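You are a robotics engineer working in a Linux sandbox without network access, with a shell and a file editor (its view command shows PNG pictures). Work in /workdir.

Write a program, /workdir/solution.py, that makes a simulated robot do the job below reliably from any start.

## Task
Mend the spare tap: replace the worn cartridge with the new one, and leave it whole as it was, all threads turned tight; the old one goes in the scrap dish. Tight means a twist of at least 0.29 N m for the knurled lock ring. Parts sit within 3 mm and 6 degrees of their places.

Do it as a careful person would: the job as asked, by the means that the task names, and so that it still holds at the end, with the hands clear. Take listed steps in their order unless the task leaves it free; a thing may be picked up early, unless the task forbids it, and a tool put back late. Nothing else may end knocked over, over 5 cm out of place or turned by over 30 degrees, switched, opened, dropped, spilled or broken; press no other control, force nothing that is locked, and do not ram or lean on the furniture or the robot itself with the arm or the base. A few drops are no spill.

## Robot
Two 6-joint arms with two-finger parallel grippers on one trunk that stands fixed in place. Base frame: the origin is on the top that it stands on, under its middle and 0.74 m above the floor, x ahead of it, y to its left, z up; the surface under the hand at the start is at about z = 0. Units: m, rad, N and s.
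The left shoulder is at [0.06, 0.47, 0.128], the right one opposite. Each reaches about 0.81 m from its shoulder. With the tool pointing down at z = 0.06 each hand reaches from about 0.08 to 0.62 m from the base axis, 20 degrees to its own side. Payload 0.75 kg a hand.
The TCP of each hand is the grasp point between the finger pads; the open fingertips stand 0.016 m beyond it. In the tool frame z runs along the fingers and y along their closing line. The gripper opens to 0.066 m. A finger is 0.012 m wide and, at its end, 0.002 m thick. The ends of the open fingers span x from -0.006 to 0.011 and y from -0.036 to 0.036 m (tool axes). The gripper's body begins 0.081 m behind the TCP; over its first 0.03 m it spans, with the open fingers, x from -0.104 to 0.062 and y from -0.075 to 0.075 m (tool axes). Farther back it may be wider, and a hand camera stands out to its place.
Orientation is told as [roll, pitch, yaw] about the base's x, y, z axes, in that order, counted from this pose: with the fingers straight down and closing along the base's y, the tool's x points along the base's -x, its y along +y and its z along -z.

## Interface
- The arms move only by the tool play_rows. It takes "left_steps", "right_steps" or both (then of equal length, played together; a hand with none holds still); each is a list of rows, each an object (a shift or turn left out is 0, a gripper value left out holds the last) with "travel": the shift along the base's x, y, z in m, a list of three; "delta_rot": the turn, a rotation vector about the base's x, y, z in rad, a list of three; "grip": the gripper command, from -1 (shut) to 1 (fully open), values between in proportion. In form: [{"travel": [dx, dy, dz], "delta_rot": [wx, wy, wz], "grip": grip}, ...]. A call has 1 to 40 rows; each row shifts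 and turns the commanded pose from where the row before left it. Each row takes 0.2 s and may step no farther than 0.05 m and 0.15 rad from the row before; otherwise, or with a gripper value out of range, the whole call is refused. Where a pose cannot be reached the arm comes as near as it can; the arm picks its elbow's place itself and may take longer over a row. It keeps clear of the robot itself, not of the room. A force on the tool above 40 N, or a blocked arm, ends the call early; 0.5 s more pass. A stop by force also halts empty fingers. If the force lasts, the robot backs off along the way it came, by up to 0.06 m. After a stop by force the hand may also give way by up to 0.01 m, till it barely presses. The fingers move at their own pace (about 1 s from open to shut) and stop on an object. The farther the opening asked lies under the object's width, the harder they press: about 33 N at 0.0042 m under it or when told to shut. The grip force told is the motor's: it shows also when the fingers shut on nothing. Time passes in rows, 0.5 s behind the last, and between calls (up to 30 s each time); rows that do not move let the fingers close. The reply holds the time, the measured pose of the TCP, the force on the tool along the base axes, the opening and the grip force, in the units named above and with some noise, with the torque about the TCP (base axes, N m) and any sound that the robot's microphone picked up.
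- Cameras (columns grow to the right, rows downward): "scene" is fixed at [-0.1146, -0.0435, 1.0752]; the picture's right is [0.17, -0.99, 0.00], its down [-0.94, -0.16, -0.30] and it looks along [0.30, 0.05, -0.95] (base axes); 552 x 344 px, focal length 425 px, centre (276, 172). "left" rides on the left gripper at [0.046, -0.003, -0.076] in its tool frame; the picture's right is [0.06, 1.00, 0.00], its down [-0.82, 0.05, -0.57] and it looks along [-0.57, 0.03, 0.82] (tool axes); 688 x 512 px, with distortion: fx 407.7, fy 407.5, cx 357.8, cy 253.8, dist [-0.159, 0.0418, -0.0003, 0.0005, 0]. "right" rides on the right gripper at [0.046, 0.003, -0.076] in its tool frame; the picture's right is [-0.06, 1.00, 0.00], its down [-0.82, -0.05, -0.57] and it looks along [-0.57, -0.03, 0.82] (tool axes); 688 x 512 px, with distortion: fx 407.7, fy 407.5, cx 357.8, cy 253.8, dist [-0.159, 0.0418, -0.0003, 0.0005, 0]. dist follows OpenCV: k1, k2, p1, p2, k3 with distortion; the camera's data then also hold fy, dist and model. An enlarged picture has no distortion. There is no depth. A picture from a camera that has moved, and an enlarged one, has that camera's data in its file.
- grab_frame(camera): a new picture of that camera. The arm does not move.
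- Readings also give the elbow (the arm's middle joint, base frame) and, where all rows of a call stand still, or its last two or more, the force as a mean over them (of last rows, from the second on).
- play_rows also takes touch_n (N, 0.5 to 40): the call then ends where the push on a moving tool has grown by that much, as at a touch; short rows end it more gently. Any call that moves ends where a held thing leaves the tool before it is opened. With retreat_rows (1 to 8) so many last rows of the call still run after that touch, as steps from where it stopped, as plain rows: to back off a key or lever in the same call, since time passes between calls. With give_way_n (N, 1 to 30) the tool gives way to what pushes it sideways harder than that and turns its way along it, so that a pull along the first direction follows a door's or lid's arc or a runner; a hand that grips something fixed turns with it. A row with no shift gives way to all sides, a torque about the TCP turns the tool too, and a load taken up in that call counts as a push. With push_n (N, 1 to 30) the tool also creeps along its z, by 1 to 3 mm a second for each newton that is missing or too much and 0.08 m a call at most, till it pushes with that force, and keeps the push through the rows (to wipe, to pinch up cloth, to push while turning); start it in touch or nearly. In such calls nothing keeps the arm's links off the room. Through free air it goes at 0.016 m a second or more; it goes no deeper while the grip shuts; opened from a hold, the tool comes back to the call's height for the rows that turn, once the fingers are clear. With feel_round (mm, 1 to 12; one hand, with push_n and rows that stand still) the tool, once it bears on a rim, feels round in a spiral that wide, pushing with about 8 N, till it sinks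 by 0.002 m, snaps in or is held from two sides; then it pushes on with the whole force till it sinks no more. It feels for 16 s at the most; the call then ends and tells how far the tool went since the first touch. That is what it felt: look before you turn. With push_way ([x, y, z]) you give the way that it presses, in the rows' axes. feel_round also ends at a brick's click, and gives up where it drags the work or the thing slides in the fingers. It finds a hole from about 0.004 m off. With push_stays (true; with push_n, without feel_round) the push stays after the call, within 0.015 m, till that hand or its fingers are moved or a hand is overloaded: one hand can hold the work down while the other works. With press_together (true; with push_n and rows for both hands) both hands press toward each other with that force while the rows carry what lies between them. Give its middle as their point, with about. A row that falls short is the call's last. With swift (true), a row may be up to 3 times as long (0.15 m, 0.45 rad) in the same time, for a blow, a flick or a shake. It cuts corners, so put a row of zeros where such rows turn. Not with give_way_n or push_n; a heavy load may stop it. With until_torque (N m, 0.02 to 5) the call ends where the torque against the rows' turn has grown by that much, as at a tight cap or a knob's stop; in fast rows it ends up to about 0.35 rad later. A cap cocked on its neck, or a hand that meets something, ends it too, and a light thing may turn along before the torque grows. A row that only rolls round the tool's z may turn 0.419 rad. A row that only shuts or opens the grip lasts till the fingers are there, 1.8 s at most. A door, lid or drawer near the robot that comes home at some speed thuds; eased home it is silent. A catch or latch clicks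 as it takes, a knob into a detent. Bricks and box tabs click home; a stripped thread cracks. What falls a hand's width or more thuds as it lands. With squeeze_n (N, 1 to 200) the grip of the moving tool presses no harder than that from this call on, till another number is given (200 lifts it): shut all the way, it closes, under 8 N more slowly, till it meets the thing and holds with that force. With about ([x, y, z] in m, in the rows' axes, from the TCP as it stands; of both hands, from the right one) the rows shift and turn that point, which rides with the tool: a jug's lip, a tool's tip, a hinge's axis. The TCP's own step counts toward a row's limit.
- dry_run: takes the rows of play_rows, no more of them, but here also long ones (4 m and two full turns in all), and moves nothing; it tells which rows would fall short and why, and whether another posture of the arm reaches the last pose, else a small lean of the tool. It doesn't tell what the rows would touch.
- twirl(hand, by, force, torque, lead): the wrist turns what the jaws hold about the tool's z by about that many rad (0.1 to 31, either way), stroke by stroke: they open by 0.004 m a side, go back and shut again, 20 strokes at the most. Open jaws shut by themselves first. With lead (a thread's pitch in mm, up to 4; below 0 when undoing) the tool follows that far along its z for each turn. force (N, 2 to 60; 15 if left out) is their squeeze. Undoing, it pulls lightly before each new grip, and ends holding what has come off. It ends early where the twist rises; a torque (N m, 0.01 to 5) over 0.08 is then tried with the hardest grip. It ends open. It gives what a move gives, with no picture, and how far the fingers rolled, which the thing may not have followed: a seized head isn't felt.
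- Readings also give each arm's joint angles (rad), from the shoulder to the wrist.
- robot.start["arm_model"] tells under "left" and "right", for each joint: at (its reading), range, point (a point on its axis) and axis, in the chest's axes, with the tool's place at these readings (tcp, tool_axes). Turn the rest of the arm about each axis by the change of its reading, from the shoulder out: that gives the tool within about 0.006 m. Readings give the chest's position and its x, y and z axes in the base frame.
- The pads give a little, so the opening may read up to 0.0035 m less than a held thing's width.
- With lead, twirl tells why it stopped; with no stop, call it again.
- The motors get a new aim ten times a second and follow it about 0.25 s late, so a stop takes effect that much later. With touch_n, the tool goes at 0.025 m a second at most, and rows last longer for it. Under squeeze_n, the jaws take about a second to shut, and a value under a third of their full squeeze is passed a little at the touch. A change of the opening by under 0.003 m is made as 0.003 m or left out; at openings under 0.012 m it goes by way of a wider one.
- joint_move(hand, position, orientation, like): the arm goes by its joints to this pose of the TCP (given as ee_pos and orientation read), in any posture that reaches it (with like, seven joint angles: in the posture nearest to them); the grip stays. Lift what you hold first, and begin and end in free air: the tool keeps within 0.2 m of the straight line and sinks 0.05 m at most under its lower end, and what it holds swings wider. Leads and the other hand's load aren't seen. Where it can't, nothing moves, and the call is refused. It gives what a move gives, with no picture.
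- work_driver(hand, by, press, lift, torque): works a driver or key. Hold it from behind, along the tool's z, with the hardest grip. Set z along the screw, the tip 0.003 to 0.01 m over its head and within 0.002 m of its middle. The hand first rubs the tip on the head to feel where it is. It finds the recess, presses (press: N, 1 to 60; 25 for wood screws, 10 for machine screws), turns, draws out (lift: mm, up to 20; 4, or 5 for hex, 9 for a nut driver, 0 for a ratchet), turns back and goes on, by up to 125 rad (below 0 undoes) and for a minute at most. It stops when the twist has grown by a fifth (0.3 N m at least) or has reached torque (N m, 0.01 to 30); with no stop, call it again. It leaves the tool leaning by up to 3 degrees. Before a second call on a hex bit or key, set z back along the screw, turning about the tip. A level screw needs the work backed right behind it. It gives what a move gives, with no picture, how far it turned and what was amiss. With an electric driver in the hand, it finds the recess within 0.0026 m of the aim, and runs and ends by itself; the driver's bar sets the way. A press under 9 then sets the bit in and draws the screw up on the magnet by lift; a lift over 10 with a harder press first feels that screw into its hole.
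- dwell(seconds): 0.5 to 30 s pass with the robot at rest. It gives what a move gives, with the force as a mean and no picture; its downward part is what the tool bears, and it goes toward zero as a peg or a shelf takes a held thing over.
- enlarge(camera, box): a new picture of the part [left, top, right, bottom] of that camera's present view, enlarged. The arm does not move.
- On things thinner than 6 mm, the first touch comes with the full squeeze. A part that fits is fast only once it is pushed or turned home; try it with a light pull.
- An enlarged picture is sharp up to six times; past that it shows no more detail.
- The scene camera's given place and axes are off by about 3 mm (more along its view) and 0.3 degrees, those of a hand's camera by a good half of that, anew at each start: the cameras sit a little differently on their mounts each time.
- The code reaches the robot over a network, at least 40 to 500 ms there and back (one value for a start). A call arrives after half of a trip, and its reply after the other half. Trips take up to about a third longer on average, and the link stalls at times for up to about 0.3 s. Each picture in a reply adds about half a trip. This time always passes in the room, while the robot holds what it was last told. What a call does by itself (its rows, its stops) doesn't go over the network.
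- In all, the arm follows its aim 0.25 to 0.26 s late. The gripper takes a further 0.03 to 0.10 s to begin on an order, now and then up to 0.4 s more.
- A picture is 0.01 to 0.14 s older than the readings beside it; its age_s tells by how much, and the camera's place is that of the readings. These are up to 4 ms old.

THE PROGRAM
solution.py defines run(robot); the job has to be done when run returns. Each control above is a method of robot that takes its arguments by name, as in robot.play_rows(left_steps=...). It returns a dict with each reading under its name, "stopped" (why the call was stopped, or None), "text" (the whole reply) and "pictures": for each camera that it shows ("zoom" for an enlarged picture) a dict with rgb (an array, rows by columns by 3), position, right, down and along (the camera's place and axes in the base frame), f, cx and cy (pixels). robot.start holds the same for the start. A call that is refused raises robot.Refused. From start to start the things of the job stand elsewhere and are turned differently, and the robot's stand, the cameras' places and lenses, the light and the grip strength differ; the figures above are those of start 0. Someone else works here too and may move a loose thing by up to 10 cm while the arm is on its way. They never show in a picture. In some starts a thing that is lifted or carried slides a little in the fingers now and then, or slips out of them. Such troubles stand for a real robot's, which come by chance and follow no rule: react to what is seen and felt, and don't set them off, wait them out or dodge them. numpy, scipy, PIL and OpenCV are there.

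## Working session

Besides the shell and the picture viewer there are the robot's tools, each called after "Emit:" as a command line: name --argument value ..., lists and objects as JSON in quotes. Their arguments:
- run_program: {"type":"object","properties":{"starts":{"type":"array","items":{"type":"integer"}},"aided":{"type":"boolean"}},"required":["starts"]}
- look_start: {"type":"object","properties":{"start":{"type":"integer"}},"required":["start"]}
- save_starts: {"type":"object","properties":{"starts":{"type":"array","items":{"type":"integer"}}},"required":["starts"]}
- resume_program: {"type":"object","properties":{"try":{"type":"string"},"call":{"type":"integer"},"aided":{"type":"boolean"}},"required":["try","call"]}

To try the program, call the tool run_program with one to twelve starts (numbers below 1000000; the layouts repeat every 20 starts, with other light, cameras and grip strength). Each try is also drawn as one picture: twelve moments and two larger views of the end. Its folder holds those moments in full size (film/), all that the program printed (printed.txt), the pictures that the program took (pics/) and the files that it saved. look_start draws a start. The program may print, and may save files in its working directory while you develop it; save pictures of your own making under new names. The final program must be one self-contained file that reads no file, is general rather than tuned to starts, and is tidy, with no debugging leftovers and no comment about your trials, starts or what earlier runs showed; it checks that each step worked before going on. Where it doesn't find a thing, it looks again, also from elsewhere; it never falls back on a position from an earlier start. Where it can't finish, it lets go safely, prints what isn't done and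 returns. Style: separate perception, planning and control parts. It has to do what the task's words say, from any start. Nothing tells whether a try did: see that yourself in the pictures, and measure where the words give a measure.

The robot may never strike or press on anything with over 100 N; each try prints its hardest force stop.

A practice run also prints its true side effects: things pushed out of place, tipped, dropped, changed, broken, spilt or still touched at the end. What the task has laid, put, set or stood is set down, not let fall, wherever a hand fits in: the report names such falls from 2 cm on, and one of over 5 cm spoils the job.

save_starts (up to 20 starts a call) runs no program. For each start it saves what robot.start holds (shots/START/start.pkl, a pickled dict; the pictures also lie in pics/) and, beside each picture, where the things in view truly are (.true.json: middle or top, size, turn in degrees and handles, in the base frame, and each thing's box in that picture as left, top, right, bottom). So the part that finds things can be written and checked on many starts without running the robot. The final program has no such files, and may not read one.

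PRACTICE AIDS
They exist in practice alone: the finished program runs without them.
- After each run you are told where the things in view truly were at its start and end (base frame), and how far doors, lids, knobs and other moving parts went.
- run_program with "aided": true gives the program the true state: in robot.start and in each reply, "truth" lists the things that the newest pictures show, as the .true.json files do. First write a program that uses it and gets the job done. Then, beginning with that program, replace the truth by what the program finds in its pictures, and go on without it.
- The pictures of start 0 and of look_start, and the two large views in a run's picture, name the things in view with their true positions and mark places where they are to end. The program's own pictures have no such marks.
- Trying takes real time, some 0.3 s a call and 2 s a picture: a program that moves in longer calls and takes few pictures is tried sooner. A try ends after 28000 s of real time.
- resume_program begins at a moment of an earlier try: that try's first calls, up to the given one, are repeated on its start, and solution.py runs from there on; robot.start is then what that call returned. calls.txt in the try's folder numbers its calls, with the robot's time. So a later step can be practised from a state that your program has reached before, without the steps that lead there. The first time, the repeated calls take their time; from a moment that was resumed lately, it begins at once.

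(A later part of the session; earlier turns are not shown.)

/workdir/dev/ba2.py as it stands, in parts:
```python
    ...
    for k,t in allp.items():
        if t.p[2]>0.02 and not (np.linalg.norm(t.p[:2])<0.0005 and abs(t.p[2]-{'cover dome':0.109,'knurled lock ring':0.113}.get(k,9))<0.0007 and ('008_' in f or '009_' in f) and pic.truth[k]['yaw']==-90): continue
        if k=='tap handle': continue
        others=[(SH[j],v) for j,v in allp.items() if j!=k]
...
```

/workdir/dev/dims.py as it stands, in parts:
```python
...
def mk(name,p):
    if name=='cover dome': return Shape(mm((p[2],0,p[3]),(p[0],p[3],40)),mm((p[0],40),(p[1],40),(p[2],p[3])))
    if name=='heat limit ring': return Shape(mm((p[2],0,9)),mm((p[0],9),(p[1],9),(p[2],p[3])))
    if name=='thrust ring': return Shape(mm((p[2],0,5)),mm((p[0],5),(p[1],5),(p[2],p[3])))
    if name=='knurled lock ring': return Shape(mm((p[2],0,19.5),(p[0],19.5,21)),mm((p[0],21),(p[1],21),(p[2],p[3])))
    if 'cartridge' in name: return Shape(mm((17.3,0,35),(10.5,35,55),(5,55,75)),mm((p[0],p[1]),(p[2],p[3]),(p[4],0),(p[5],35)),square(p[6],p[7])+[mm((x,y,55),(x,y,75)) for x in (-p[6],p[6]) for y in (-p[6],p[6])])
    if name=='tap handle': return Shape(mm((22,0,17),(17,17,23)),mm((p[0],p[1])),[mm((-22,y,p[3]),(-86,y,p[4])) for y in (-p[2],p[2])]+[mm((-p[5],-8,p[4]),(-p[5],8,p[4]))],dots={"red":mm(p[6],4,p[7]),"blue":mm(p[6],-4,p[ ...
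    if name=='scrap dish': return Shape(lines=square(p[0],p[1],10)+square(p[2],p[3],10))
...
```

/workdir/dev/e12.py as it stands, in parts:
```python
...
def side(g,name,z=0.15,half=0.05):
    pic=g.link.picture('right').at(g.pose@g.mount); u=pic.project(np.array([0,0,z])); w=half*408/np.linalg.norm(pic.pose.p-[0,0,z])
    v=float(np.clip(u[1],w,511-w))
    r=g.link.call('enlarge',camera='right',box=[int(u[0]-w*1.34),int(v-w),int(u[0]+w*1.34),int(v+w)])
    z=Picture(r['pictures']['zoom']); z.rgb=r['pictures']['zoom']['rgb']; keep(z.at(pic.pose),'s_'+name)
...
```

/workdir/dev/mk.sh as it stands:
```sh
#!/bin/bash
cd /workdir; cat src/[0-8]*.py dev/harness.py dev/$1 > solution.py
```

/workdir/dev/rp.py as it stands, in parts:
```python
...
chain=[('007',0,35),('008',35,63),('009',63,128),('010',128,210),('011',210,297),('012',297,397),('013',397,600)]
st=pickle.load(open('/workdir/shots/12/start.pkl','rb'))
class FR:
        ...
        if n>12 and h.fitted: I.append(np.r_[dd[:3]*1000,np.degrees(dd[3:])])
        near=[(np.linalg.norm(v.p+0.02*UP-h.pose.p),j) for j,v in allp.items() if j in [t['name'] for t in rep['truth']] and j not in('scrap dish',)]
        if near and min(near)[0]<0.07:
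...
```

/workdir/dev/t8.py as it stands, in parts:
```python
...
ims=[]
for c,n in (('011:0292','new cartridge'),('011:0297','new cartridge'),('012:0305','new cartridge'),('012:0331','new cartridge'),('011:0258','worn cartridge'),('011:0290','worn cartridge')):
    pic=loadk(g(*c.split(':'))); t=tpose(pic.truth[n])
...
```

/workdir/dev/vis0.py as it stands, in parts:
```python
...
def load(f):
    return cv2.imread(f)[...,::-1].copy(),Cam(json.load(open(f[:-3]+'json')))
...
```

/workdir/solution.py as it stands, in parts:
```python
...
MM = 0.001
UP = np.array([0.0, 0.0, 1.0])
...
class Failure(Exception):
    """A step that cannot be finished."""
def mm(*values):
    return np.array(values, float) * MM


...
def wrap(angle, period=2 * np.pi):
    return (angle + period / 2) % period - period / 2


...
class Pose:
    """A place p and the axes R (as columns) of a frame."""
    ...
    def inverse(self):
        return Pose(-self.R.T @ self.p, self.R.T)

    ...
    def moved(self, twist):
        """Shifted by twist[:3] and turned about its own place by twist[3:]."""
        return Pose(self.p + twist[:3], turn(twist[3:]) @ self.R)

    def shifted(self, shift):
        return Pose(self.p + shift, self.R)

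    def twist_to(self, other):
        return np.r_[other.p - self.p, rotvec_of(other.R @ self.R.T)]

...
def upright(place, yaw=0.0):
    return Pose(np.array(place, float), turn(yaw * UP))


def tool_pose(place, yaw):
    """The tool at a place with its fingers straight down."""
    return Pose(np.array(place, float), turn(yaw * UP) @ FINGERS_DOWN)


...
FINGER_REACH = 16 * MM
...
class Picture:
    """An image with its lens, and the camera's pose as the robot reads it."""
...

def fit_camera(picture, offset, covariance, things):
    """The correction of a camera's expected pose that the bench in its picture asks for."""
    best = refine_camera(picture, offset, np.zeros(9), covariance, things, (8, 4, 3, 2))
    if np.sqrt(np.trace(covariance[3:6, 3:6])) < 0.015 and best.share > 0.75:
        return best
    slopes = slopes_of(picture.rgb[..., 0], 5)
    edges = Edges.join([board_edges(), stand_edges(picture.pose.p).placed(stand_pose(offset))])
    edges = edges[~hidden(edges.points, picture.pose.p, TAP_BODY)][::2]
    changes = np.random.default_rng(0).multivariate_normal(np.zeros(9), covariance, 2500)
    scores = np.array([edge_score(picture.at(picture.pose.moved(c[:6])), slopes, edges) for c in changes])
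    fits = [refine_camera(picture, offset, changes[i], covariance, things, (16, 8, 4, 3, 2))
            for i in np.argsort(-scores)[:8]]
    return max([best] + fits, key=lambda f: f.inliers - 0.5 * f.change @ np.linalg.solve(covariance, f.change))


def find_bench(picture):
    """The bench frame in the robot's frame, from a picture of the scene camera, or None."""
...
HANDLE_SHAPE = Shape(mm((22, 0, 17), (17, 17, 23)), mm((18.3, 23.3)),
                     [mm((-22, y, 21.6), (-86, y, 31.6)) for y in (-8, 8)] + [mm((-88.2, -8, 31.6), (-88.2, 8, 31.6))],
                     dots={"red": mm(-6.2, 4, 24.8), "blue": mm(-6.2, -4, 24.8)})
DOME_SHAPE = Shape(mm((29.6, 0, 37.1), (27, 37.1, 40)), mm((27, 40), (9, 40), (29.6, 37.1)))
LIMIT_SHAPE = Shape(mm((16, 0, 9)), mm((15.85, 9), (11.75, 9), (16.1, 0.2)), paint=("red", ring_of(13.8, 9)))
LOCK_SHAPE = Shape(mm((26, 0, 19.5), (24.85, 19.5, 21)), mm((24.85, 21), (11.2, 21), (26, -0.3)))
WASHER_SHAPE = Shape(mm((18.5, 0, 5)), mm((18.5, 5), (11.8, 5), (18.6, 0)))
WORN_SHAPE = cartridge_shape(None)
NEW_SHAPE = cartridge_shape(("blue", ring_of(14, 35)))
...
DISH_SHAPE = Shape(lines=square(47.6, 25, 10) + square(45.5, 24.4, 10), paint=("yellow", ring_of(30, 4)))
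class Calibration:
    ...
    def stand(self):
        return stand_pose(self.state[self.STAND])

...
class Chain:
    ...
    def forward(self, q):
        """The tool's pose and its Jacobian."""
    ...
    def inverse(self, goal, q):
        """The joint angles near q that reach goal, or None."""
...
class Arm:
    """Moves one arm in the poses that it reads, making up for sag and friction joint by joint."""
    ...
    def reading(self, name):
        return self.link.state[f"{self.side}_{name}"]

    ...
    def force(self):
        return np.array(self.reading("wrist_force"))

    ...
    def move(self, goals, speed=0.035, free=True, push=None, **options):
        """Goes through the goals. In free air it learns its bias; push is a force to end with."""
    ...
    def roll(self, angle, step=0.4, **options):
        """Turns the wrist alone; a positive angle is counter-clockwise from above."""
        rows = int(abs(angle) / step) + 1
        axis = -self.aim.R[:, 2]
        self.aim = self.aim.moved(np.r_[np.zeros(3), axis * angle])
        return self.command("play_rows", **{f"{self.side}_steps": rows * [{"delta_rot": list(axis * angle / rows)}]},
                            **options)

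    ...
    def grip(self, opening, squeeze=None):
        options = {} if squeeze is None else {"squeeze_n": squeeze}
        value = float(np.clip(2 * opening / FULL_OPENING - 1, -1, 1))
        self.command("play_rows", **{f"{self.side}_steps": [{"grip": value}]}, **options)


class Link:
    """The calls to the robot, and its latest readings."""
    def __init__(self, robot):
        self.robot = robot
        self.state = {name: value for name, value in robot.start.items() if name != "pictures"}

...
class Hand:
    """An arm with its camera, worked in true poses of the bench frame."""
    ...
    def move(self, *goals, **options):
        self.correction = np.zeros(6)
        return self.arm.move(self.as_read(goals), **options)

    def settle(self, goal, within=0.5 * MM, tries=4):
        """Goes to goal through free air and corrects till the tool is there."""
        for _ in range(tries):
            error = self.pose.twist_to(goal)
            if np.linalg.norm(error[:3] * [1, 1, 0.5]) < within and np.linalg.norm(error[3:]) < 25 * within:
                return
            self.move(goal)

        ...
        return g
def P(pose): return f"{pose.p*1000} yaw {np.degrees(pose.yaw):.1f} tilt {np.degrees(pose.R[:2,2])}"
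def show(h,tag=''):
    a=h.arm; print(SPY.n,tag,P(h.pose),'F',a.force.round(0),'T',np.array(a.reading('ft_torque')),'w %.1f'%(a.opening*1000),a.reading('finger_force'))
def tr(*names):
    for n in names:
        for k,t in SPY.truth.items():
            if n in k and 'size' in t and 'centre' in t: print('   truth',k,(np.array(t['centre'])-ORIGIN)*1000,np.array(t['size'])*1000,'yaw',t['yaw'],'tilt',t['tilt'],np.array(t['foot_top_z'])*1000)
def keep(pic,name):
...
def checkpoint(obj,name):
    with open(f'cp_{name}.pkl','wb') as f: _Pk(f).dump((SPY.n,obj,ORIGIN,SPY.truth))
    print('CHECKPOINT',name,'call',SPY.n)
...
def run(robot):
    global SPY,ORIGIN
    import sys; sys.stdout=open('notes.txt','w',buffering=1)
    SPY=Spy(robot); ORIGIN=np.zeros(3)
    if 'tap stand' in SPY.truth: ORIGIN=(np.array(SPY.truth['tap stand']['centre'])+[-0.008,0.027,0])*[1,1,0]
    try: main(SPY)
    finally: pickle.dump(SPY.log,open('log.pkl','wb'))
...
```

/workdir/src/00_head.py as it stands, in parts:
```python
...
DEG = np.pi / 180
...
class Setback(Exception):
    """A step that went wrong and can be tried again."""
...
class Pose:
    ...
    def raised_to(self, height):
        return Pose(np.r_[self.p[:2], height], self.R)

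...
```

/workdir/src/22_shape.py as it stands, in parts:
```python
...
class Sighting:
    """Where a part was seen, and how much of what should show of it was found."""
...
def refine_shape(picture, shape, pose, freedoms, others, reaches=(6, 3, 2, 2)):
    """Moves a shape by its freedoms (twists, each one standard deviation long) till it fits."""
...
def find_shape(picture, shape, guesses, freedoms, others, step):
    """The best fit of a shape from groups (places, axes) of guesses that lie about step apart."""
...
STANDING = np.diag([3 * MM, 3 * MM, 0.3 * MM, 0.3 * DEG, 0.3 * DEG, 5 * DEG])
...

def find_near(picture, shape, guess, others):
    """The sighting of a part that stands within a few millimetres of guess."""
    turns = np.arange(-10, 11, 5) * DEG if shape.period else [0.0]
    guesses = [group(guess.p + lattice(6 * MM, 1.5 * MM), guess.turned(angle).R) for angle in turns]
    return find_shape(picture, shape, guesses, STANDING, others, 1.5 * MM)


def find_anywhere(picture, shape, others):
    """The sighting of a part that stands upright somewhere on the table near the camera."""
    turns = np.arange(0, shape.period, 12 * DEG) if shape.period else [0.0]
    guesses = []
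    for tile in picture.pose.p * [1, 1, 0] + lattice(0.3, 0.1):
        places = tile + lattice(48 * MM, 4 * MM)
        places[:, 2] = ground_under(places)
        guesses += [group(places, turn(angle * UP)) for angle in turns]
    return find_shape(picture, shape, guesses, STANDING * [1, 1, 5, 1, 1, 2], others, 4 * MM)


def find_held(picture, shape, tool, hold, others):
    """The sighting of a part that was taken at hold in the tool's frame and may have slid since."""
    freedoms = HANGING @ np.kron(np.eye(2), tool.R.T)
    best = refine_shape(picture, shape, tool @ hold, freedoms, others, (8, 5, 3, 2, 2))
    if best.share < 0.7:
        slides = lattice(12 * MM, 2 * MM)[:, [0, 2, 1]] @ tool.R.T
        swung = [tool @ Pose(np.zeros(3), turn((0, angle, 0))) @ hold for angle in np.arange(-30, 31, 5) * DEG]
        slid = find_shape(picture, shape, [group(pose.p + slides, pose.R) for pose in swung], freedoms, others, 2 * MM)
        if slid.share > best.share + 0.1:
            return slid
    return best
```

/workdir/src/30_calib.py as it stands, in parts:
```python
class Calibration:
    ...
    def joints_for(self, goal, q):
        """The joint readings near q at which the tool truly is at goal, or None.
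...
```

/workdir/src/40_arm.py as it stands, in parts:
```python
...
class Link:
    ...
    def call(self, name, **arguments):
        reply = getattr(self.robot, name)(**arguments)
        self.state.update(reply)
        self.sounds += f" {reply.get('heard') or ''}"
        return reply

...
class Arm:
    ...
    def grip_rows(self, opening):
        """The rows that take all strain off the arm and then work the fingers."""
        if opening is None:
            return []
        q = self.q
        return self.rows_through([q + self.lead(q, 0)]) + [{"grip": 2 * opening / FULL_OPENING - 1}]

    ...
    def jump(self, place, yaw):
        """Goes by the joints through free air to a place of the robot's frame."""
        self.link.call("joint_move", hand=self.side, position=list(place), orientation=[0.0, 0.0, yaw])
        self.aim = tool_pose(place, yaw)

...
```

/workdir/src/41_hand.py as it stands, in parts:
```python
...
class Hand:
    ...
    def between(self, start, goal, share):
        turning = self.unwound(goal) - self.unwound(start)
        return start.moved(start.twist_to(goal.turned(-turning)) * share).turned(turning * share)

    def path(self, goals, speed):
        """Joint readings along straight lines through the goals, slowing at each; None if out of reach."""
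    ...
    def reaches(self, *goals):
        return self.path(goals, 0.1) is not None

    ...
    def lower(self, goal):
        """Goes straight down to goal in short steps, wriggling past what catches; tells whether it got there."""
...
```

View /workdir/pics/z1.png

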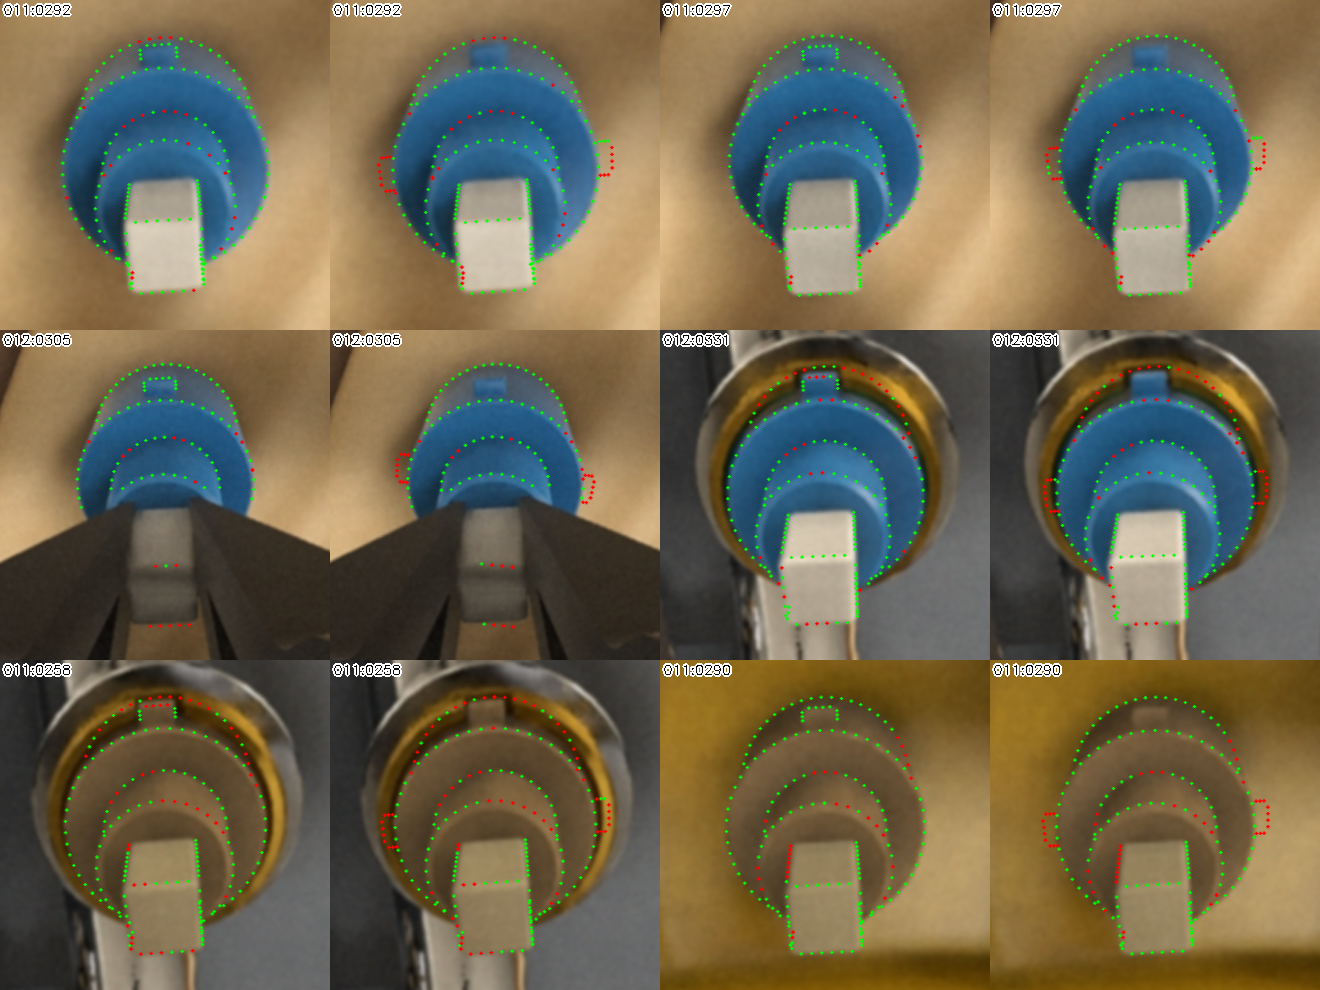

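```bash
cd /workdir; python3 - <<'EOF'
p='src/22_shape.py'; s=open(p).read()
s=s.replace('''    return find_shape(picture, shape, guesses, STANDING, others, 1.5 * MM)
''','''    best = find_shape(picture, shape, guesses, STANDING, others, 1.5 * MM)
    if shape.period == np.pi and best.share:
        crosswise = refine_shape(picture, shape, best.pose.turned(np.pi / 2), STANDING, others)
        if crosswise.share > best.share + 0.02:
            return crosswise
    return best
''')
open(p,'w').write(s)
EOF
cat > src/35_plan.py <<'EOF'
# =============================================================================
# Planning
# =============================================================================

@dataclass(frozen=True, eq=False)
class Part:
    """A thing of the job and how it is handled."""
    name: str
    shape: Shape
    seat: float = 0.0       # the height of its foot in the tap
    entry: float = 0.0      # the height of its foot at which it may first catch on the tap
    hold: float = 0.0       # how far over its foot the TCP takes it
    width: float = 0.0      # what the gripper reads on it
    opening: float = 0.0    # with which the fingers come down over it
    facing: float = 0.0     # the tool's yaw against its own

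    def __repr__(self):
        return self.name


HANDLE = Part("handle", HANDLE_SHAPE, *mm(152, 170, 22, 43, 66), facing=-20 * DEG)
DOME = Part("cover dome", DOME_SHAPE, *mm(109, 139, 36, 56.2, 66))
LIMIT = Part("heat limit ring", LIMIT_SHAPE, *mm(134, 150, 17.5, 30, 48))
LOCK = Part("lock ring", LOCK_SHAPE, *mm(113, 136, 20, 49.5, 66))
WASHER = Part("thrust ring", WASHER_SHAPE, *mm(126, 150, 14.5, 35, 52))
WORN = Part("worn cartridge", WORN_SHAPE, *mm(91, 126, 73, 9, 40), facing=np.pi / 2)
NEW = Part("new cartridge", NEW_SHAPE, *mm(91, 126, 73, 9, 40), facing=np.pi / 2)
DISH = Part("scrap dish", DISH_SHAPE)

# What covers the cartridge, from the top down, and where each part waits meanwhile.
RESTS = {HANDLE: mm(-15, 165, 9), DOME: mm(-35, 235, 9), LIMIT: mm(45, 215, 18),
         LOCK: mm(-45, 303, 9), WASHER: mm(45, 285, 18)}
SNAPS = {DOME: 36 * MM, HANDLE: 14 * MM}    # the opening with which the fingertips press them home

DISH_FLOOR = 4 * MM
THREAD_PITCH, THREAD_TURNS = 2 * MM, 3
STROKE_FROM, STROKE = -145 * DEG, 225 * DEG
TIGHT = 0.55    # N m as read: 0.29 with a margin, and the wrist's own friction
TAP_ZONE = 135 * MM
CLEARANCE = 9 * MM


def free_level(place, places):
    """The height over which nothing stands in the strip of the bench that place lies in."""
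    def strip(y):
        return np.sign(y) * (abs(y) > TAP_ZONE + MM)

    tops = [pose.p[2] + part.shape.height for part, pose in places.items() if strip(pose.p[1]) == strip(place[1])]
    return max(tops + [40 * MM if strip(place[1]) else 121 * MM]) + CLEARANCE


def route(hand, goal, hang, places):
    """Waypoints to goal that keep what hangs under the TCP above all on the way."""
    start = hand.pose
    run = goal.p[1] - start.p[1] + 1e-9
    borders = sorted(share for y in (-TAP_ZONE, TAP_ZONE) if 0 < (share := (y - start.p[1]) / run) < 1)
    waypoints = [start]
    for share in [0.0] + borders + [1.0]:
        pose = hand.between(start, goal, share)
        pose = pose.raised_to(max(pose.p[2], free_level(pose.p, places) + hang))
        if min(np.linalg.norm(pose.p - other.p) for other in (waypoints[-1], goal)) > 4 * MM:
            waypoints.append(pose)
    return waypoints[1:] + [goal]


def grasp_of(hand, part, place):
    """The tool's pose for taking a part that stands at place."""
    yaw = hand.facing
    if part.shape.period:
        yaw += wrap(place.yaw + part.facing - yaw, part.shape.period)
    return tool_pose(place.p + part.hold * UP, yaw)


def release_of(hand, part, hold, target):
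    """The tool's pose that brings a part, held at hold in the tool's frame, to target."""
    spin = wrap((target @ hold.inverse()).yaw - hand.facing)
    if part.shape.period:
        spin -= wrap(spin, part.shape.period)
    return target.turned(-spin) @ hold.inverse()


def is_at(part, place, target):
    turned = wrap(place.yaw - target.yaw, part.shape.period) if part.shape.period else 0.0
    return np.linalg.norm(place.p - target.p) < 3.5 * MM and abs(turned) < 6 * DEG


def lookouts(hand):
    """Poses from which a hand's camera sees its side of the bench, and then the rest."""
    spots = [(0, 340, 190), (0, 220, 210), (-40, 440, 170), (110, 400, 170), (0, 110, 215)]
    return [tool_pose(mm(x, hand.sign * y, z), hand.facing) for x, y, z in spots]


EOF
cat > src/50_job.py <<'EOF'
class Worker:
    """Finds, takes, carries and fits parts, and keeps track of where they are."""

    def __init__(self, link, left, right):
        self.link, self.left, self.right = link, left, right
        self.places = {part: upright(part.seat * UP) for part in (*RESTS, WORN)}
        self.seats = {}      # each part's place in the stand's frame, as it was seen before it came off
        self.carried = {}    # for each hand, a part and its pose in the tool's frame

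    # ---- looking

    def things(self, but=None):
        """The shapes and poses of what may hide something."""
        known = list(self.places.items()) + [(part, hand.pose @ hold) for hand, (part, hold) in self.carried.items()]
        return [(part.shape, pose) for part, pose in known if part is not but]

    def look(self, hand):
        return hand.look(self.things())

    def spot(self, part, picture):
        """Looks for a part where it should be, and else in all the picture; tells whether it was found."""
        others, sighting = self.things(but=part), Sighting(None, 0.0, 0)
        if part in self.places:
            sighting = find_near(picture, part.shape, self.places.pop(part), others)
        if sighting.share < 0.55:
            sighting = find_anywhere(picture, part.shape, others)
        if sighting.share >= 0.55:
            self.places[part] = upright(sighting.pose.p, sighting.pose.yaw)
        return part in self.places

    def search(self, hand, part):
        for pose in lookouts(hand):
            if hand.reaches(pose):
                self.travel(hand, pose)
                if self.spot(part, self.look(hand)):
                    return
        raise Failure(f"the {part} is not to be found")

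    def approach(self, hand, part):
        """Brings the open hand over a part, and gives the grasp that its picture from there asks for."""
        for _ in range(6):
            if part not in self.places:
                self.search(hand, part)
            grasp = grasp_of(hand, part, self.places[part])
            hover = grasp.raised_to(free_level(grasp.p, self.places) + FINGER_REACH)
            if np.linalg.norm(hand.pose.twist_to(hover) * [1, 1, 0.2, 0, 0, 0.03]) > 5 * MM:
                self.travel(hand, hover, opening=part.opening)
            if self.spot(part, self.look(hand)):
                grasp = grasp_of(hand, part, self.places[part])
                if np.linalg.norm(hand.pose.twist_to(grasp) * [1, 1, 0, 0, 0, 0.03]) < 6 * MM:
                    return grasp
        raise Failure(f"the {part} does not stay where it is seen")

    def check_hold(self, hand):
        part, _ = self.carried[hand]
        if abs(hand.arm.opening - part.width) > 4 * MM:
            del self.carried[hand]
            raise Setback(f"the {part} is not in the fingers")

    def update_hold(self, hand, picture):
        part, hold = self.carried[hand]
        sighting = find_held(picture, part.shape, hand.pose, hold, self.things(but=part))
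        if sighting.share >= 0.5:
            slide = hold.twist_to(hand.pose.inverse() @ sighting.pose)
            within_noise = np.linalg.norm(slide[:3]) < 2.5 * MM and np.linalg.norm(slide[3:5]) < 3 * DEG
            self.carried[hand] = part, hold.moved(slide * (0.5 if within_noise else 1.0))

    # ---- moving

    def travel(self, hand, goal, **options):
        hang = max(FINGER_REACH, self.carried[hand][1].p[2] if hand in self.carried else 0.0)
        hand.move(*route(hand, goal, hang, self.places), **options)
        if hand in self.carried:
            self.check_hold(hand)

    def rise(self, hand, hang=FINGER_REACH, **options):
        pose = hand.pose
        hand.move(pose.raised_to(max(pose.p[2], free_level(pose.p, self.places) + hang)), speed=10 * MM, **options)

    def come_down(self, hand, part, grasp):
        """Puts the open fingers round a part."""
        hand.settle(grasp.raised_to(hand.pose.p[2]), within=1.5 * MM)
        wide = abs(hand.arm.opening - part.opening) < 3 * MM
        hand.move(grasp, speed=8 * MM, opening=None if wide else part.opening)
        if hand.arm.stopped or hand.pose.p[2] > grasp.p[2] + 3 * MM:
            raise Setback(f"the fingers do not get round the {part}")
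        hand.settle(grasp)

    def pull(self, hand, forces):
        """Pulls straight up, harder and harder; tells whether the hand came up."""
        start = hand.pose
        for force in forces:
            hand.move(start.shifted(4 * MM * UP), speed=4 * MM, free=False, push=force * UP)
            if hand.pose.p[2] > start.p[2] + 2.5 * MM:
                return True
        return False

    def pick(self, hand, part, grasp):
        seated = part.seat and abs(self.places[part].p[2] - part.seat) < 3.5 * MM
        if seated:
            self.seats.setdefault(part, hand.calibration.stand.inverse() @ self.places[part])
        if seated and part is LOCK:
            self.unscrew(hand, grasp)
        else:
            self.come_down(hand, part, grasp)
            hand.arm.grip(0.0)
        hold = hand.pose.inverse() @ self.places.pop(part)
        self.carried[hand] = part, Pose(hold.p * [1, 0, 1], hold.R)
        self.check_hold(hand)
        if seated and not self.pull(hand, (0, 6, 11, 16, 21)):
            self.places[part] = hand.pose @ self.carried.pop(hand)[1]
            raise Setback(f"the {part} does not come off")
        self.rise(hand, hang=part.hold, free=False)
        self.check_hold(hand)

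    def put(self, hand, part, target_of):
        """Sets the carried part down at the pose that target_of gives for the latest picture."""
        target = target_of(None)
        for attempt in range(5):
            release = release_of(hand, part, self.carried[hand][1], target)
            hover = release.shifted((free_level(target.p, self.places) - target.p[2]) * UP)
            if attempt and np.linalg.norm(hand.pose.twist_to(hover) * [1, 1, 0.3, 0.05, 0.05, 0.05]) < 5 * MM:
                break
            self.travel(hand, hover)
            picture = self.look(hand)
            self.update_hold(hand, picture)
            target = target_of(picture)
        in_tap = target.p[2] > 50 * MM
        entry = release.shifted((part.entry - target.p[2] if in_tap else 12 * MM) * UP)
        hand.settle(hover, within=2 * MM)
        hand.move(entry, speed=8 * MM)
        self.check_hold(hand)
        hand.settle(entry)
        down = hand.lower(release.shifted(-MM * UP))
        self.check_hold(hand)
        if not down:
            self.rise(hand, hang=part.hold, free=False)
            raise Setback(f"the {part} does not go down")
        if in_tap and part is not LOCK:
            hand.move(release.shifted(-MM * UP), free=False, push=-5 * UP)
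        del self.carried[hand]
        self.places[part] = target
        self.rise(hand, opening=part.opening)

    def transfer(self, hand, part, target_of, arrived):
        """Takes a part to its target, whatever befalls it on the way, till it is seen to have arrived."""
        for _ in range(8):
            try:
                if hand not in self.carried:
                    grasp = self.approach(hand, part)
                    if arrived(self.places[part]):
                        return
                    self.pick(hand, part, grasp)
                self.put(hand, part, target_of)
            except Setback as setback:
                print(f"Trying again: {setback}.")
                if hand not in self.carried:
                    self.rise(hand, opening=part.opening)
        raise Failure(f"the {part} could not be brought to its place")

    # ---- fastening

    def unscrew(self, hand, grasp):
        """Undoes the lock ring stroke by stroke, and ends holding it."""
        start = tool_pose(grasp.p, STROKE_FROM)
        hand.move(start.raised_to(hand.pose.p[2]))
        self.come_down(hand, LOCK, start)
        for stroke in range(1, 11):
            hand.arm.roll(STROKE, opening=0.0)
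            turns = stroke * STROKE / (2 * np.pi)
            if abs(hand.arm.opening - LOCK.width) > 4 * MM:
                raise Setback("the fingers have missed the lock ring")
            if turns > THREAD_TURNS and self.pull(hand, (0,)):
                self.places[LOCK] = upright(hand.pose.p - LOCK.hold * UP)
                return
            hand.arm.roll(-STROKE, opening=LOCK.opening)
            hand.settle(start.shifted(min(turns, THREAD_TURNS) * THREAD_PITCH * UP))
        raise Failure("the lock ring does not come off its thread")

    def screw(self, hand):
        """Turns the lock ring down its thread till it is tight; tells whether it became so."""
        start = tool_pose(self.places[LOCK].p * [1, 1, 0] + (LOCK.seat + LOCK.hold) * UP, STROKE_FROM + STROKE)
        hand.move(start.raised_to(hand.pose.p[2]))
        self.come_down(hand, LOCK, start.shifted(THREAD_TURNS * THREAD_PITCH * UP))
        turns, tight = 0.0, False
        for _ in range(10):
            step = 0.15 if turns < THREAD_TURNS - 0.8 else 0.07
            turned = hand.arm.roll(-STROKE, step, opening=0.0, until_torque=0.25)
            turns += turned / (2 * np.pi)
            if abs(hand.arm.opening - LOCK.width) > 4 * MM:
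                break
            tight = bool(hand.arm.stopped) and self.tighten(hand)
            if tight:
                break
            hand.arm.roll(turned, opening=LOCK.opening)
            hand.settle(start.shifted(max(THREAD_TURNS - turns, 0) * THREAD_PITCH * UP))
        self.places[LOCK] = upright(start.p - LOCK.hold * UP)
        self.rise(hand, opening=LOCK.opening)
        return tight

    @staticmethod
    def tighten(hand):
        for _ in range(12):
            hand.arm.roll(-0.8 * DEG)
            if hand.arm.twist >= TIGHT:
                return True
        return False

    def snap(self, hand, part):
        """Presses on a part's top with the fingertips; tells whether it was heard to snap home."""
        place = self.places[part]
        top = part.seat + part.shape.solids[:, 2].max() + FINGER_REACH
        touch = tool_pose(np.r_[place.p[:2], top], hand.pose.yaw)
        hand.move(touch.shifted(6 * MM * UP), speed=8 * MM, opening=SNAPS[part])
        hand.settle(touch.shifted(6 * MM * UP))
        for force in (16, 21, 26):
            hand.move(touch, speed=4 * MM, free=False, push=-force * UP)
            if "snap" in self.link.sounds:
                break
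        hand.move(touch.shifted(6 * MM * UP), speed=4 * MM, free=False)
        self.rise(hand)
        return "snap" in self.link.sounds


class Job(Worker):
    """The steps of the repair."""

    def take_off(self, part):
        rest = upright(RESTS[part])
        self.transfer(self.left, part, lambda picture: rest, lambda place: place.p[1] > TAP_ZONE)

    def scrap(self):
        def in_dish(picture):
            if picture is not None:
                self.spot(DISH, picture)
            if DISH not in self.places:
                self.search(self.right, DISH)
            return upright(self.places[DISH].p + DISH_FLOOR * UP)

        self.transfer(self.right, WORN, in_dish, lambda place: np.linalg.norm(place.p - in_dish(None).p) < 28 * MM)

    def seat_of(self, hand, part):
        seen = self.seats[WORN if part is NEW else part]
        return hand.calibration.stand @ upright(np.r_[seen.p[:2], part.seat], seen.yaw)

    def fit(self, hand, part, above=0.0):
        def seat(picture):
            return self.seat_of(hand, part).shifted(above * UP)

        self.transfer(hand, part, seat, lambda place: is_at(part, place, seat(None)))

    def put_back(self, part):
        hand = self.left
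        for _ in range(3):
            self.link.sounds = ""
            self.fit(hand, part, above=THREAD_TURNS * THREAD_PITCH * (part is LOCK))
            if part is LOCK:
                fast = self.screw(hand)
            elif part in SNAPS:
                fast = "snap" in self.link.sounds or self.snap(hand, part)
            else:
                return
            self.approach(hand, part)
            if fast and is_at(part, self.places[part], self.seat_of(hand, part)):
                return
        raise Failure(f"the {part} does not become fast")

    def get_ready(self, hand):
        """Calibrates a hand from the end of the board inward."""
        for pose in lookouts(hand)[:2]:
            self.travel(hand, pose)
            picture = self.look(hand)
            if hand is self.right:
                for part in {NEW, DISH} - set(self.places):
                    self.spot(part, picture)

    def stand_by(self, hand):
        self.travel(hand, lookouts(hand)[0])

    def steps(self):
        yield "find the parts", lambda: [self.get_ready(hand) for hand in (self.right, self.left)]
        for part in RESTS:
            yield f"take off the {part}", lambda part=part: self.take_off(part)
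        yield "put the worn cartridge in the scrap dish", self.scrap
        yield "fit the new cartridge", lambda: (self.fit(self.right, NEW), self.stand_by(self.right))
        for part in reversed(RESTS):
            yield f"put back the {part}", lambda part=part: self.put_back(part)
        yield "take the hands away", lambda: self.stand_by(self.left)


def find_hands(link):
    """Finds the bench with the scene camera, if need be with the arms out of its way."""
    arms = Arm(link, "left"), Arm(link, "right")
    bench = find_bench(Picture(link.state["pictures"]["scene"]))
    for x, y in ((0.3, 0.47), (0.24, 0.3), (0.16, 0.4)):
        if bench is None:
            for arm, sign in zip(arms, (1, -1)):
                arm.jump((x, sign * y, 0.3), 0.0)
            bench = find_bench(link.picture("scene"))
    if bench is None:
        raise Failure("the tap's board is not to be seen")
    hands = [Hand(arm, bench) for arm in arms]
    for hand in hands:
        ready = bench @ lookouts(hand)[0].raised_to(0.24)
        hand.arm.jump(ready.p, ready.yaw)
    return hands


EOF
cat > dev/harness.py <<'EOF'
# ---- development only
import pickle, os, time
np.set_printoptions(precision=1,suppress=True,linewidth=200)
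TN={'handle':'tap handle','cover dome':'cover dome','heat limit ring':'heat limit ring','lock ring':'knurled lock ring','thrust ring':'thrust ring','worn cartridge':'worn cartridge','new cartridge':'new cartridge','scrap dish':'scrap dish'}
S6=np.r_[[1000]*3,[57.3]*3]
class Spy:
    def __init__(s,robot,n0=0):
        s.robot=robot; s.start=robot.start; s.log=[]; s.n=n0; s.truth={}; s.fresh=set(); s.t=0
        s.take(robot.start)
    def take(s,r):
        if r.get('pictures'): s.fresh=set()
        for t in r.get('truth',[]):
            if 'size' in t and 'centre' in t:
                o=s.truth.get(t['name']); s.truth[t['name']]=t; s.fresh.add(t['name'])
                if o and t['name'] in('tap stand','tap parts board','scrap dish','tap leaflet') and (np.linalg.norm(np.subtract(o['centre'],t['centre']))>0.0015 or o['yaw']!=t['yaw']): print('  MOVED',s.n,t['name'],np.subtract(t['centre'],o['centre'])*1000,t['yaw']-o['yaw'])
    def __getattr__(s,name):
        f=getattr(s.robot,name)
        if name=='Refused': return f
        def g(**kw):
            r=f(**kw); s.n+=1; s.t=r.get('t',s.t)
            d={k:v for k,v in r.items() if k!='pictures'}
            d['pictures']={c:{k:v for k,v in p.items() if k!='rgb'} for c,p in r.get('pictures',{}).items()}
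            s.log.append((s.n,name,kw,d)); s.take(r)
            if r.get('stopped'): print('  !',s.n,r['stopped'][:150])
            if r.get('heard'): print('  ~',s.n,r['heard'])
            for k in r:
                if 'short' in k: print('  SHORT',s.n,k,r[k][:200])
            return r
        return g
def P(pose): return f"{pose.p*1000} yaw {np.degrees(pose.yaw):.1f} tilt {np.degrees(pose.R[:2,2])}"
def show(h,tag=''):
    a=h.arm; print('   ',SPY.n,tag,P(h.pose),'F',np.round(a.reading('wrist_force')),'T',a.twist,'w %.1f'%(a.opening*1000),a.reading('finger_force'))
def truth_of(part):
    t=SPY.truth.get(TN[part.name])
    if t is None or t['name'] not in SPY.fresh: return None,0
    c=np.array(t['centre'])-ORIGIN; yaw=np.radians(t['yaw']+90)
    if part is HANDLE: return upright([c[0]+0.033*np.cos(yaw),c[1]+0.033*np.sin(yaw),c[2]-0.0158],yaw),t['tilt']
    return upright([c[0],c[1],c[2]-t['size'][2]/2],yaw),t['tilt']
def versus(part,pose):
    t,tilt=truth_of(part)
    if t is None: return ''
    if pose is None: return f'TRUE {P(t)[:-12]} tilt {tilt}'
    d=t.twist_to(pose)*S6
    return f"err {d[:3]}"+(f" {np.degrees(wrap(pose.yaw-t.yaw,part.shape.period)):.1f}" if part.shape.period else f" (yaw {np.degrees(t.yaw):.0f})")+(f' truetilt {tilt}' if tilt>1 else '')
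def around(owner,name):
    def deco(fn):
        if owner is None: old=globals()[name]; globals()[name]=lambda *a,**k: fn(old,*a,**k)
        else: old=getattr(owner,name); setattr(owner,name,lambda *a,**k: fn(old,*a,**k))
    return deco
BYSHAPE={p.shape:p for p in (HANDLE,DOME,LIMIT,LOCK,WASHER,WORN,NEW,DISH)}
LAST={}
@around(None,'fit_camera')
def _(f,*a):
    r=f(*a); LAST['fit']=r; return r
@around(Hand,'look')
def _(f,h,things):
    pre=h.pose; pic=f(h,things); r=LAST['fit']; d=pre.twist_to(h.pose)*S6; LAST['pic']=pic
    print(f"  look {SPY.n} {h.arm.side[0]} at {np.round(h.pose.p*1000).astype(int)} {'' if h.fitted else 'NOFIT '}{r.inliers} {r.share:.2f} inn {d[:3]} st {h.calibration.state[18:]*[1000,1000,57]}"+('' if h.mount else ' NOMOUNT')); return pic
def _finder(name):
    @around(None,name)
    def _(f,picture,shape,*a):
        t0=time.process_time(); s=f(picture,shape,*a); p=BYSHAPE[shape]; extra=''
        if name=='find_held' and s.pose is not None: extra=f" slide {a[1].twist_to(a[0].inverse()@s.pose)*S6}"
        print(f"    {name[5:]} {p} {s.share:.2f} {s.inliers} {'' if s.pose is None else s.pose.p*1000} {versus(p,s.pose)}{extra}"+(f' {time.process_time()-t0:.0f}s' if time.process_time()-t0>1 else '')); LAST['s']=s
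        if HOOK: HOOK(name,picture,shape,a,s)
        return s
HOOK=None
for _n in ('find_near','find_anywhere','find_held'): _finder(_n)
@around(Hand,'lower')
def _(f,h,goal):
    n=SPY.n; r=f(h,goal); print(f"    lower {r} calls {n}-{SPY.n} miss {goal.twist_to(h.pose)*S6} F {np.round(h.arm.reading('wrist_force'))}"); return r
@around(Worker,'pull')
def _(f,w,h,forces):
    n=SPY.n; r=f(w,h,forces); print(f"    pull {r} x{SPY.n-n} w {h.arm.opening*1000:.1f} grip {h.arm.reading('finger_force')}"); return r
@around(Arm,'roll')
def _(f,a,angle,*b,**k):
    r=f(a,angle,*b,**k)
    if k.get('opening',0.0)==0: print(f"    roll {SPY.n} {np.degrees(angle):.0f} -> {np.degrees(r):.0f} T {a.twist} F {np.round(a.reading('wrist_force'))} w {a.opening*1000:.1f}")
    return r
@around(Arm,'follow')
def _(f,a,path,**k):
    f(a,path,**k)
    if k.get('push') is not None and k['push'][2]<-10: print(f"    push {SPY.n} {k['push'][2]} F {np.round(a.reading('wrist_force'))} miss {(a.pose.p-a.chain.forward(path[-1])[0].p)*1000}")
class _Pk(pickle.Pickler):
    def persistent_id(s,o):
        if isinstance(o,Spy): return 'spy'
        if isinstance(o,Part): return 'p:'+o.name
        if isinstance(o,type) and globals().get(o.__name__) is o and o.__module__==Pose.__module__: return 'c:'+o.__name__
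class _Un(pickle.Unpickler):
    def persistent_load(s,i): return SPY if i=='spy' else globals()[i[2:]] if i[0]=='c' else {p.name:p for p in BYSHAPE.values()}[i[2:]]
def checkpoint(obj,name):
    obj.link.state['pictures']={}
    with open(f'cp_{name}.pkl','wb') as f: _Pk(f).dump((SPY.n,obj,ORIGIN,SPY.truth))
def restore(path):
    global ORIGIN
    SPY.n,obj,ORIGIN,SPY.truth=_Un(open(path,'rb')).load(); return obj
def do_steps(job,first=0,last=99):
    for i,(name,step) in enumerate(job.steps()):
        if first<=i<last:
            if SAVE: checkpoint(job,i)
            print(f'== {i} {name} (call {SPY.n}, t {SPY.t:.0f})'); step()
    print(f'== DONE (call {SPY.n}, t {SPY.t:.0f})')
    for k in TN.values():
        t=SPY.truth.get(k)
        if t: print('   end',k,(np.array(t['centre'])-ORIGIN)*1000,t['yaw'],t['tilt'],np.array(t['foot_top_z'])*1000)
SAVE=True
def begin(robot):
    global SPY,ORIGIN
    SPY=Spy(robot); ORIGIN=np.zeros(3)
    if 'cover dome' in SPY.truth: ORIGIN=np.array(SPY.truth['cover dome']['centre'])*[1,1,0]
    elif 'tap handle' in SPY.truth: ORIGIN=np.array(SPY.truth['tap handle']['centre'])*[1,1,0]+[0.033,0,0]
    return SPY
def run(robot):
    import sys,traceback; sys.stdout=open('notes.txt','w',buffering=1)
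    begin(robot); pickle.dump({k:v for k,v in robot.start.items() if k!='pictures'},open('start.pkl','wb'))
    try: main(SPY)
    except Exception: print(traceback.format_exc())
    finally: pickle.dump(SPY.log,open('log.pkl','wb'))
EOF
cat > dev/full.py <<'EOF'
def main(robot):
    link=Link(robot); job=Job(link,*find_hands(link)); do_steps(job)
EOF
dev/mk.sh full.py; python3 -c "exec(open('solution.py').read())"
```

```text
(no output)
```

```bash
cd /workdir; python3 - <<'EOF'
p='src/40_arm.py'; s=open(p).read()
s=s.replace("        if opening is None:\n            return []","        if opening is None or abs(opening - self.opening) < 2 * MM:\n            return []")
open(p,'w').write(s)
p='src/50_job.py'; s=open(p).read()
s=s.replace('''            if np.linalg.norm(hand.pose.twist_to(hover) * [1, 1, 0.2, 0, 0, 0.03]) > 5 * MM:
''','''            away = np.linalg.norm(hand.pose.twist_to(hover) * [1, 1, 0.2, 0, 0, 0.03])
            if max(away, abs(hand.arm.opening - part.opening)) > 5 * MM:
''')
s=s.replace('''    def rise(self, hand, hang=FINGER_REACH, **options):
        pose = hand.pose
        hand.move(pose.raised_to(max(pose.p[2], free_level(pose.p, self.places) + hang)), speed=10 * MM, **options)
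''','''    def rise(self, hand, along=None, **options):
        """Goes straight up into free air, from where it is or along the upright through a pose."""
        pose = along or hand.pose
        height = max(hand.pose.p[2], free_level(pose.p, self.places) + self.hang(hand))
        hand.move(pose.raised_to(height), speed=10 * MM, **options)
''')
s=s.replace('''    def travel(self, hand, goal, **options):
        hang = max(FINGER_REACH, self.carried[hand][1].p[2] if hand in self.carried else 0.0)
        hand.move(*route(hand, goal, hang, self.places), **options)
''','''    def hang(self, hand):
        """How far the fingers, or what they carry, reach under the TCP."""
        return max(FINGER_REACH, self.carried[hand][1].p[2] if hand in self.carried else 0.0)

    def travel(self, hand, goal, **options):
        hand.move(*route(hand, goal, self.hang(hand), self.places), **options)
''')
s=s.replace('''        wide = abs(hand.arm.opening - part.opening) < 3 * MM
        hand.move(grasp, speed=8 * MM, opening=None if wide else part.opening)
''','''        hand.move(grasp, speed=8 * MM, opening=part.opening)
''')
s=s.replace('''        self.rise(hand, hang=part.hold, free=False)
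        self.check_hold(hand)
''','''        self.rise(hand, along=tool_pose(grasp.p, hand.pose.yaw), free=False)
        self.check_hold(hand)
''').replace("self.rise(hand, hang=part.hold, free=False)\n            raise","self.rise(hand, along=release, free=False)\n            raise")
s=s.replace('''        yield "find the parts", lambda: [self.get_ready(hand) for hand in (self.right, self.left)]
''','''        yield "find the tap", lambda: self.get_ready(self.left)
''').replace('''        yield "put the worn''','''        yield "find the new cartridge and the dish", lambda: self.get_ready(self.right)
        yield "put the worn''')
open(p,'w').write(s)
EOF
cat > dev/full2.py <<'EOF'
def main(robot):
    link=Link(robot); job=Job(link,*find_hands(link)); do_steps(job,0,1)
    h=job.left; q=h.calibration.joints_for(tool_pose(mm(0,0,215),-1.57),h.arm.q)
    for z in (215,133):
        q=h.calibration.joints_for(tool_pose(mm(0,0,z),-1.57),h.arm.q)
        rows=[];p=h.arm.aim;qs=np.arange(75,79,0.1)
        for v in qs:
            q[0]=v*DEG; g_=h.arm.chain.forward(q)[0]; t=p.twist_to(g_); rows.append({'travel':list(t[:3]),'delta_rot':list(t[3:])}); p=g_
        r=link.call('dry_run',left_steps=rows); t=r.get('left hand would fall short')
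        print('   limit',t and qs[int(t.split()[1].strip(','))-1])
    do_steps(job,1)
EOF
dev/mk.sh full2.py
```

```text
(no output)
```

Emit:
run_program --starts '[14]' --aided true

```text
start 14: the program ran to its end; ended at 171 s after 76 calls; force stops 1, the hardest at 40 N; side effects: none; picture: runs/019_start14/film.png
truly, at the start (base frame, m): new cartridge middle [0.218, -0.205, 0.047], turned -60.0 degrees; cover dome middle [0.173, -0.02, 0.129], turned -90.0 degrees; tap handle middle [0.14, -0.02, 0.168], turned -90.0 degrees; scrap dish inside top [0.118, -0.295, 0.013], turned -90.0 degrees; yellow t-shirt middle [0.319, -0.557, 0.037], its own corners (two of the hem, then the upper outer ends) [[0.323, -0.636, 0.006], [0.315, -0.564, 0.006], [0.417, -0.508, 0.006], [0.242, -0.612, 0.006]], the middle of its top edge [0.342, -0.473, 0.01], 21% lying open; washing basket middle [0.328, -0.56, 0.04], turned 0.0 degrees; scrap dish middle [0.118, -0.295, 0.022], turned -90.0 degrees; trap leaflet middle [0.617, 0.412, 0.133], turned -90.0 degrees
truly, at the end (base frame, m): new cartridge middle [0.218, -0.205, 0.047], turned -60.0 degrees; heat limit ring middle [0.173, -0.018, 0.145], turned 138.0 degrees; knurled lock ring middle [0.171, -0.019, 0.123], turned -91.0 degrees; cover dome middle [0.139, 0.215, 0.029], turned -90.0 degrees; tap handle middle [0.121, 0.147, 0.025], turned -90.0 degrees; worn cartridge middle [0.171, -0.019, 0.128], turned -91.0 degrees; scrap dish inside top [0.118, -0.295, 0.013], turned -90.0 degrees; tap stand middle [0.179, -0.046, 0.065], turned -91.0 degrees; scrap dish middle [0.118, -0.295, 0.022], turned -90.0 degrees; tap parts board middle [0.158, -0.02, 0.01], turned -90.0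 degrees; tap leaflet middle [0.39, 0.066, 0.133], turned -88.0 degrees; yellow t-shirt middle [0.319, -0.557, 0.037], its own corners (two of the hem, then the upper outer ends) [[0.323, -0.636, 0.006], [0.315, -0.564, 0.006], [0.417, -0.508, 0.006], [0.242, -0.612, 0.006]], the middle of its top edge [0.342, -0.473, 0.01], 21% lying open; washing basket middle [0.328, -0.56, 0.04], turned 0.0 degrees
```

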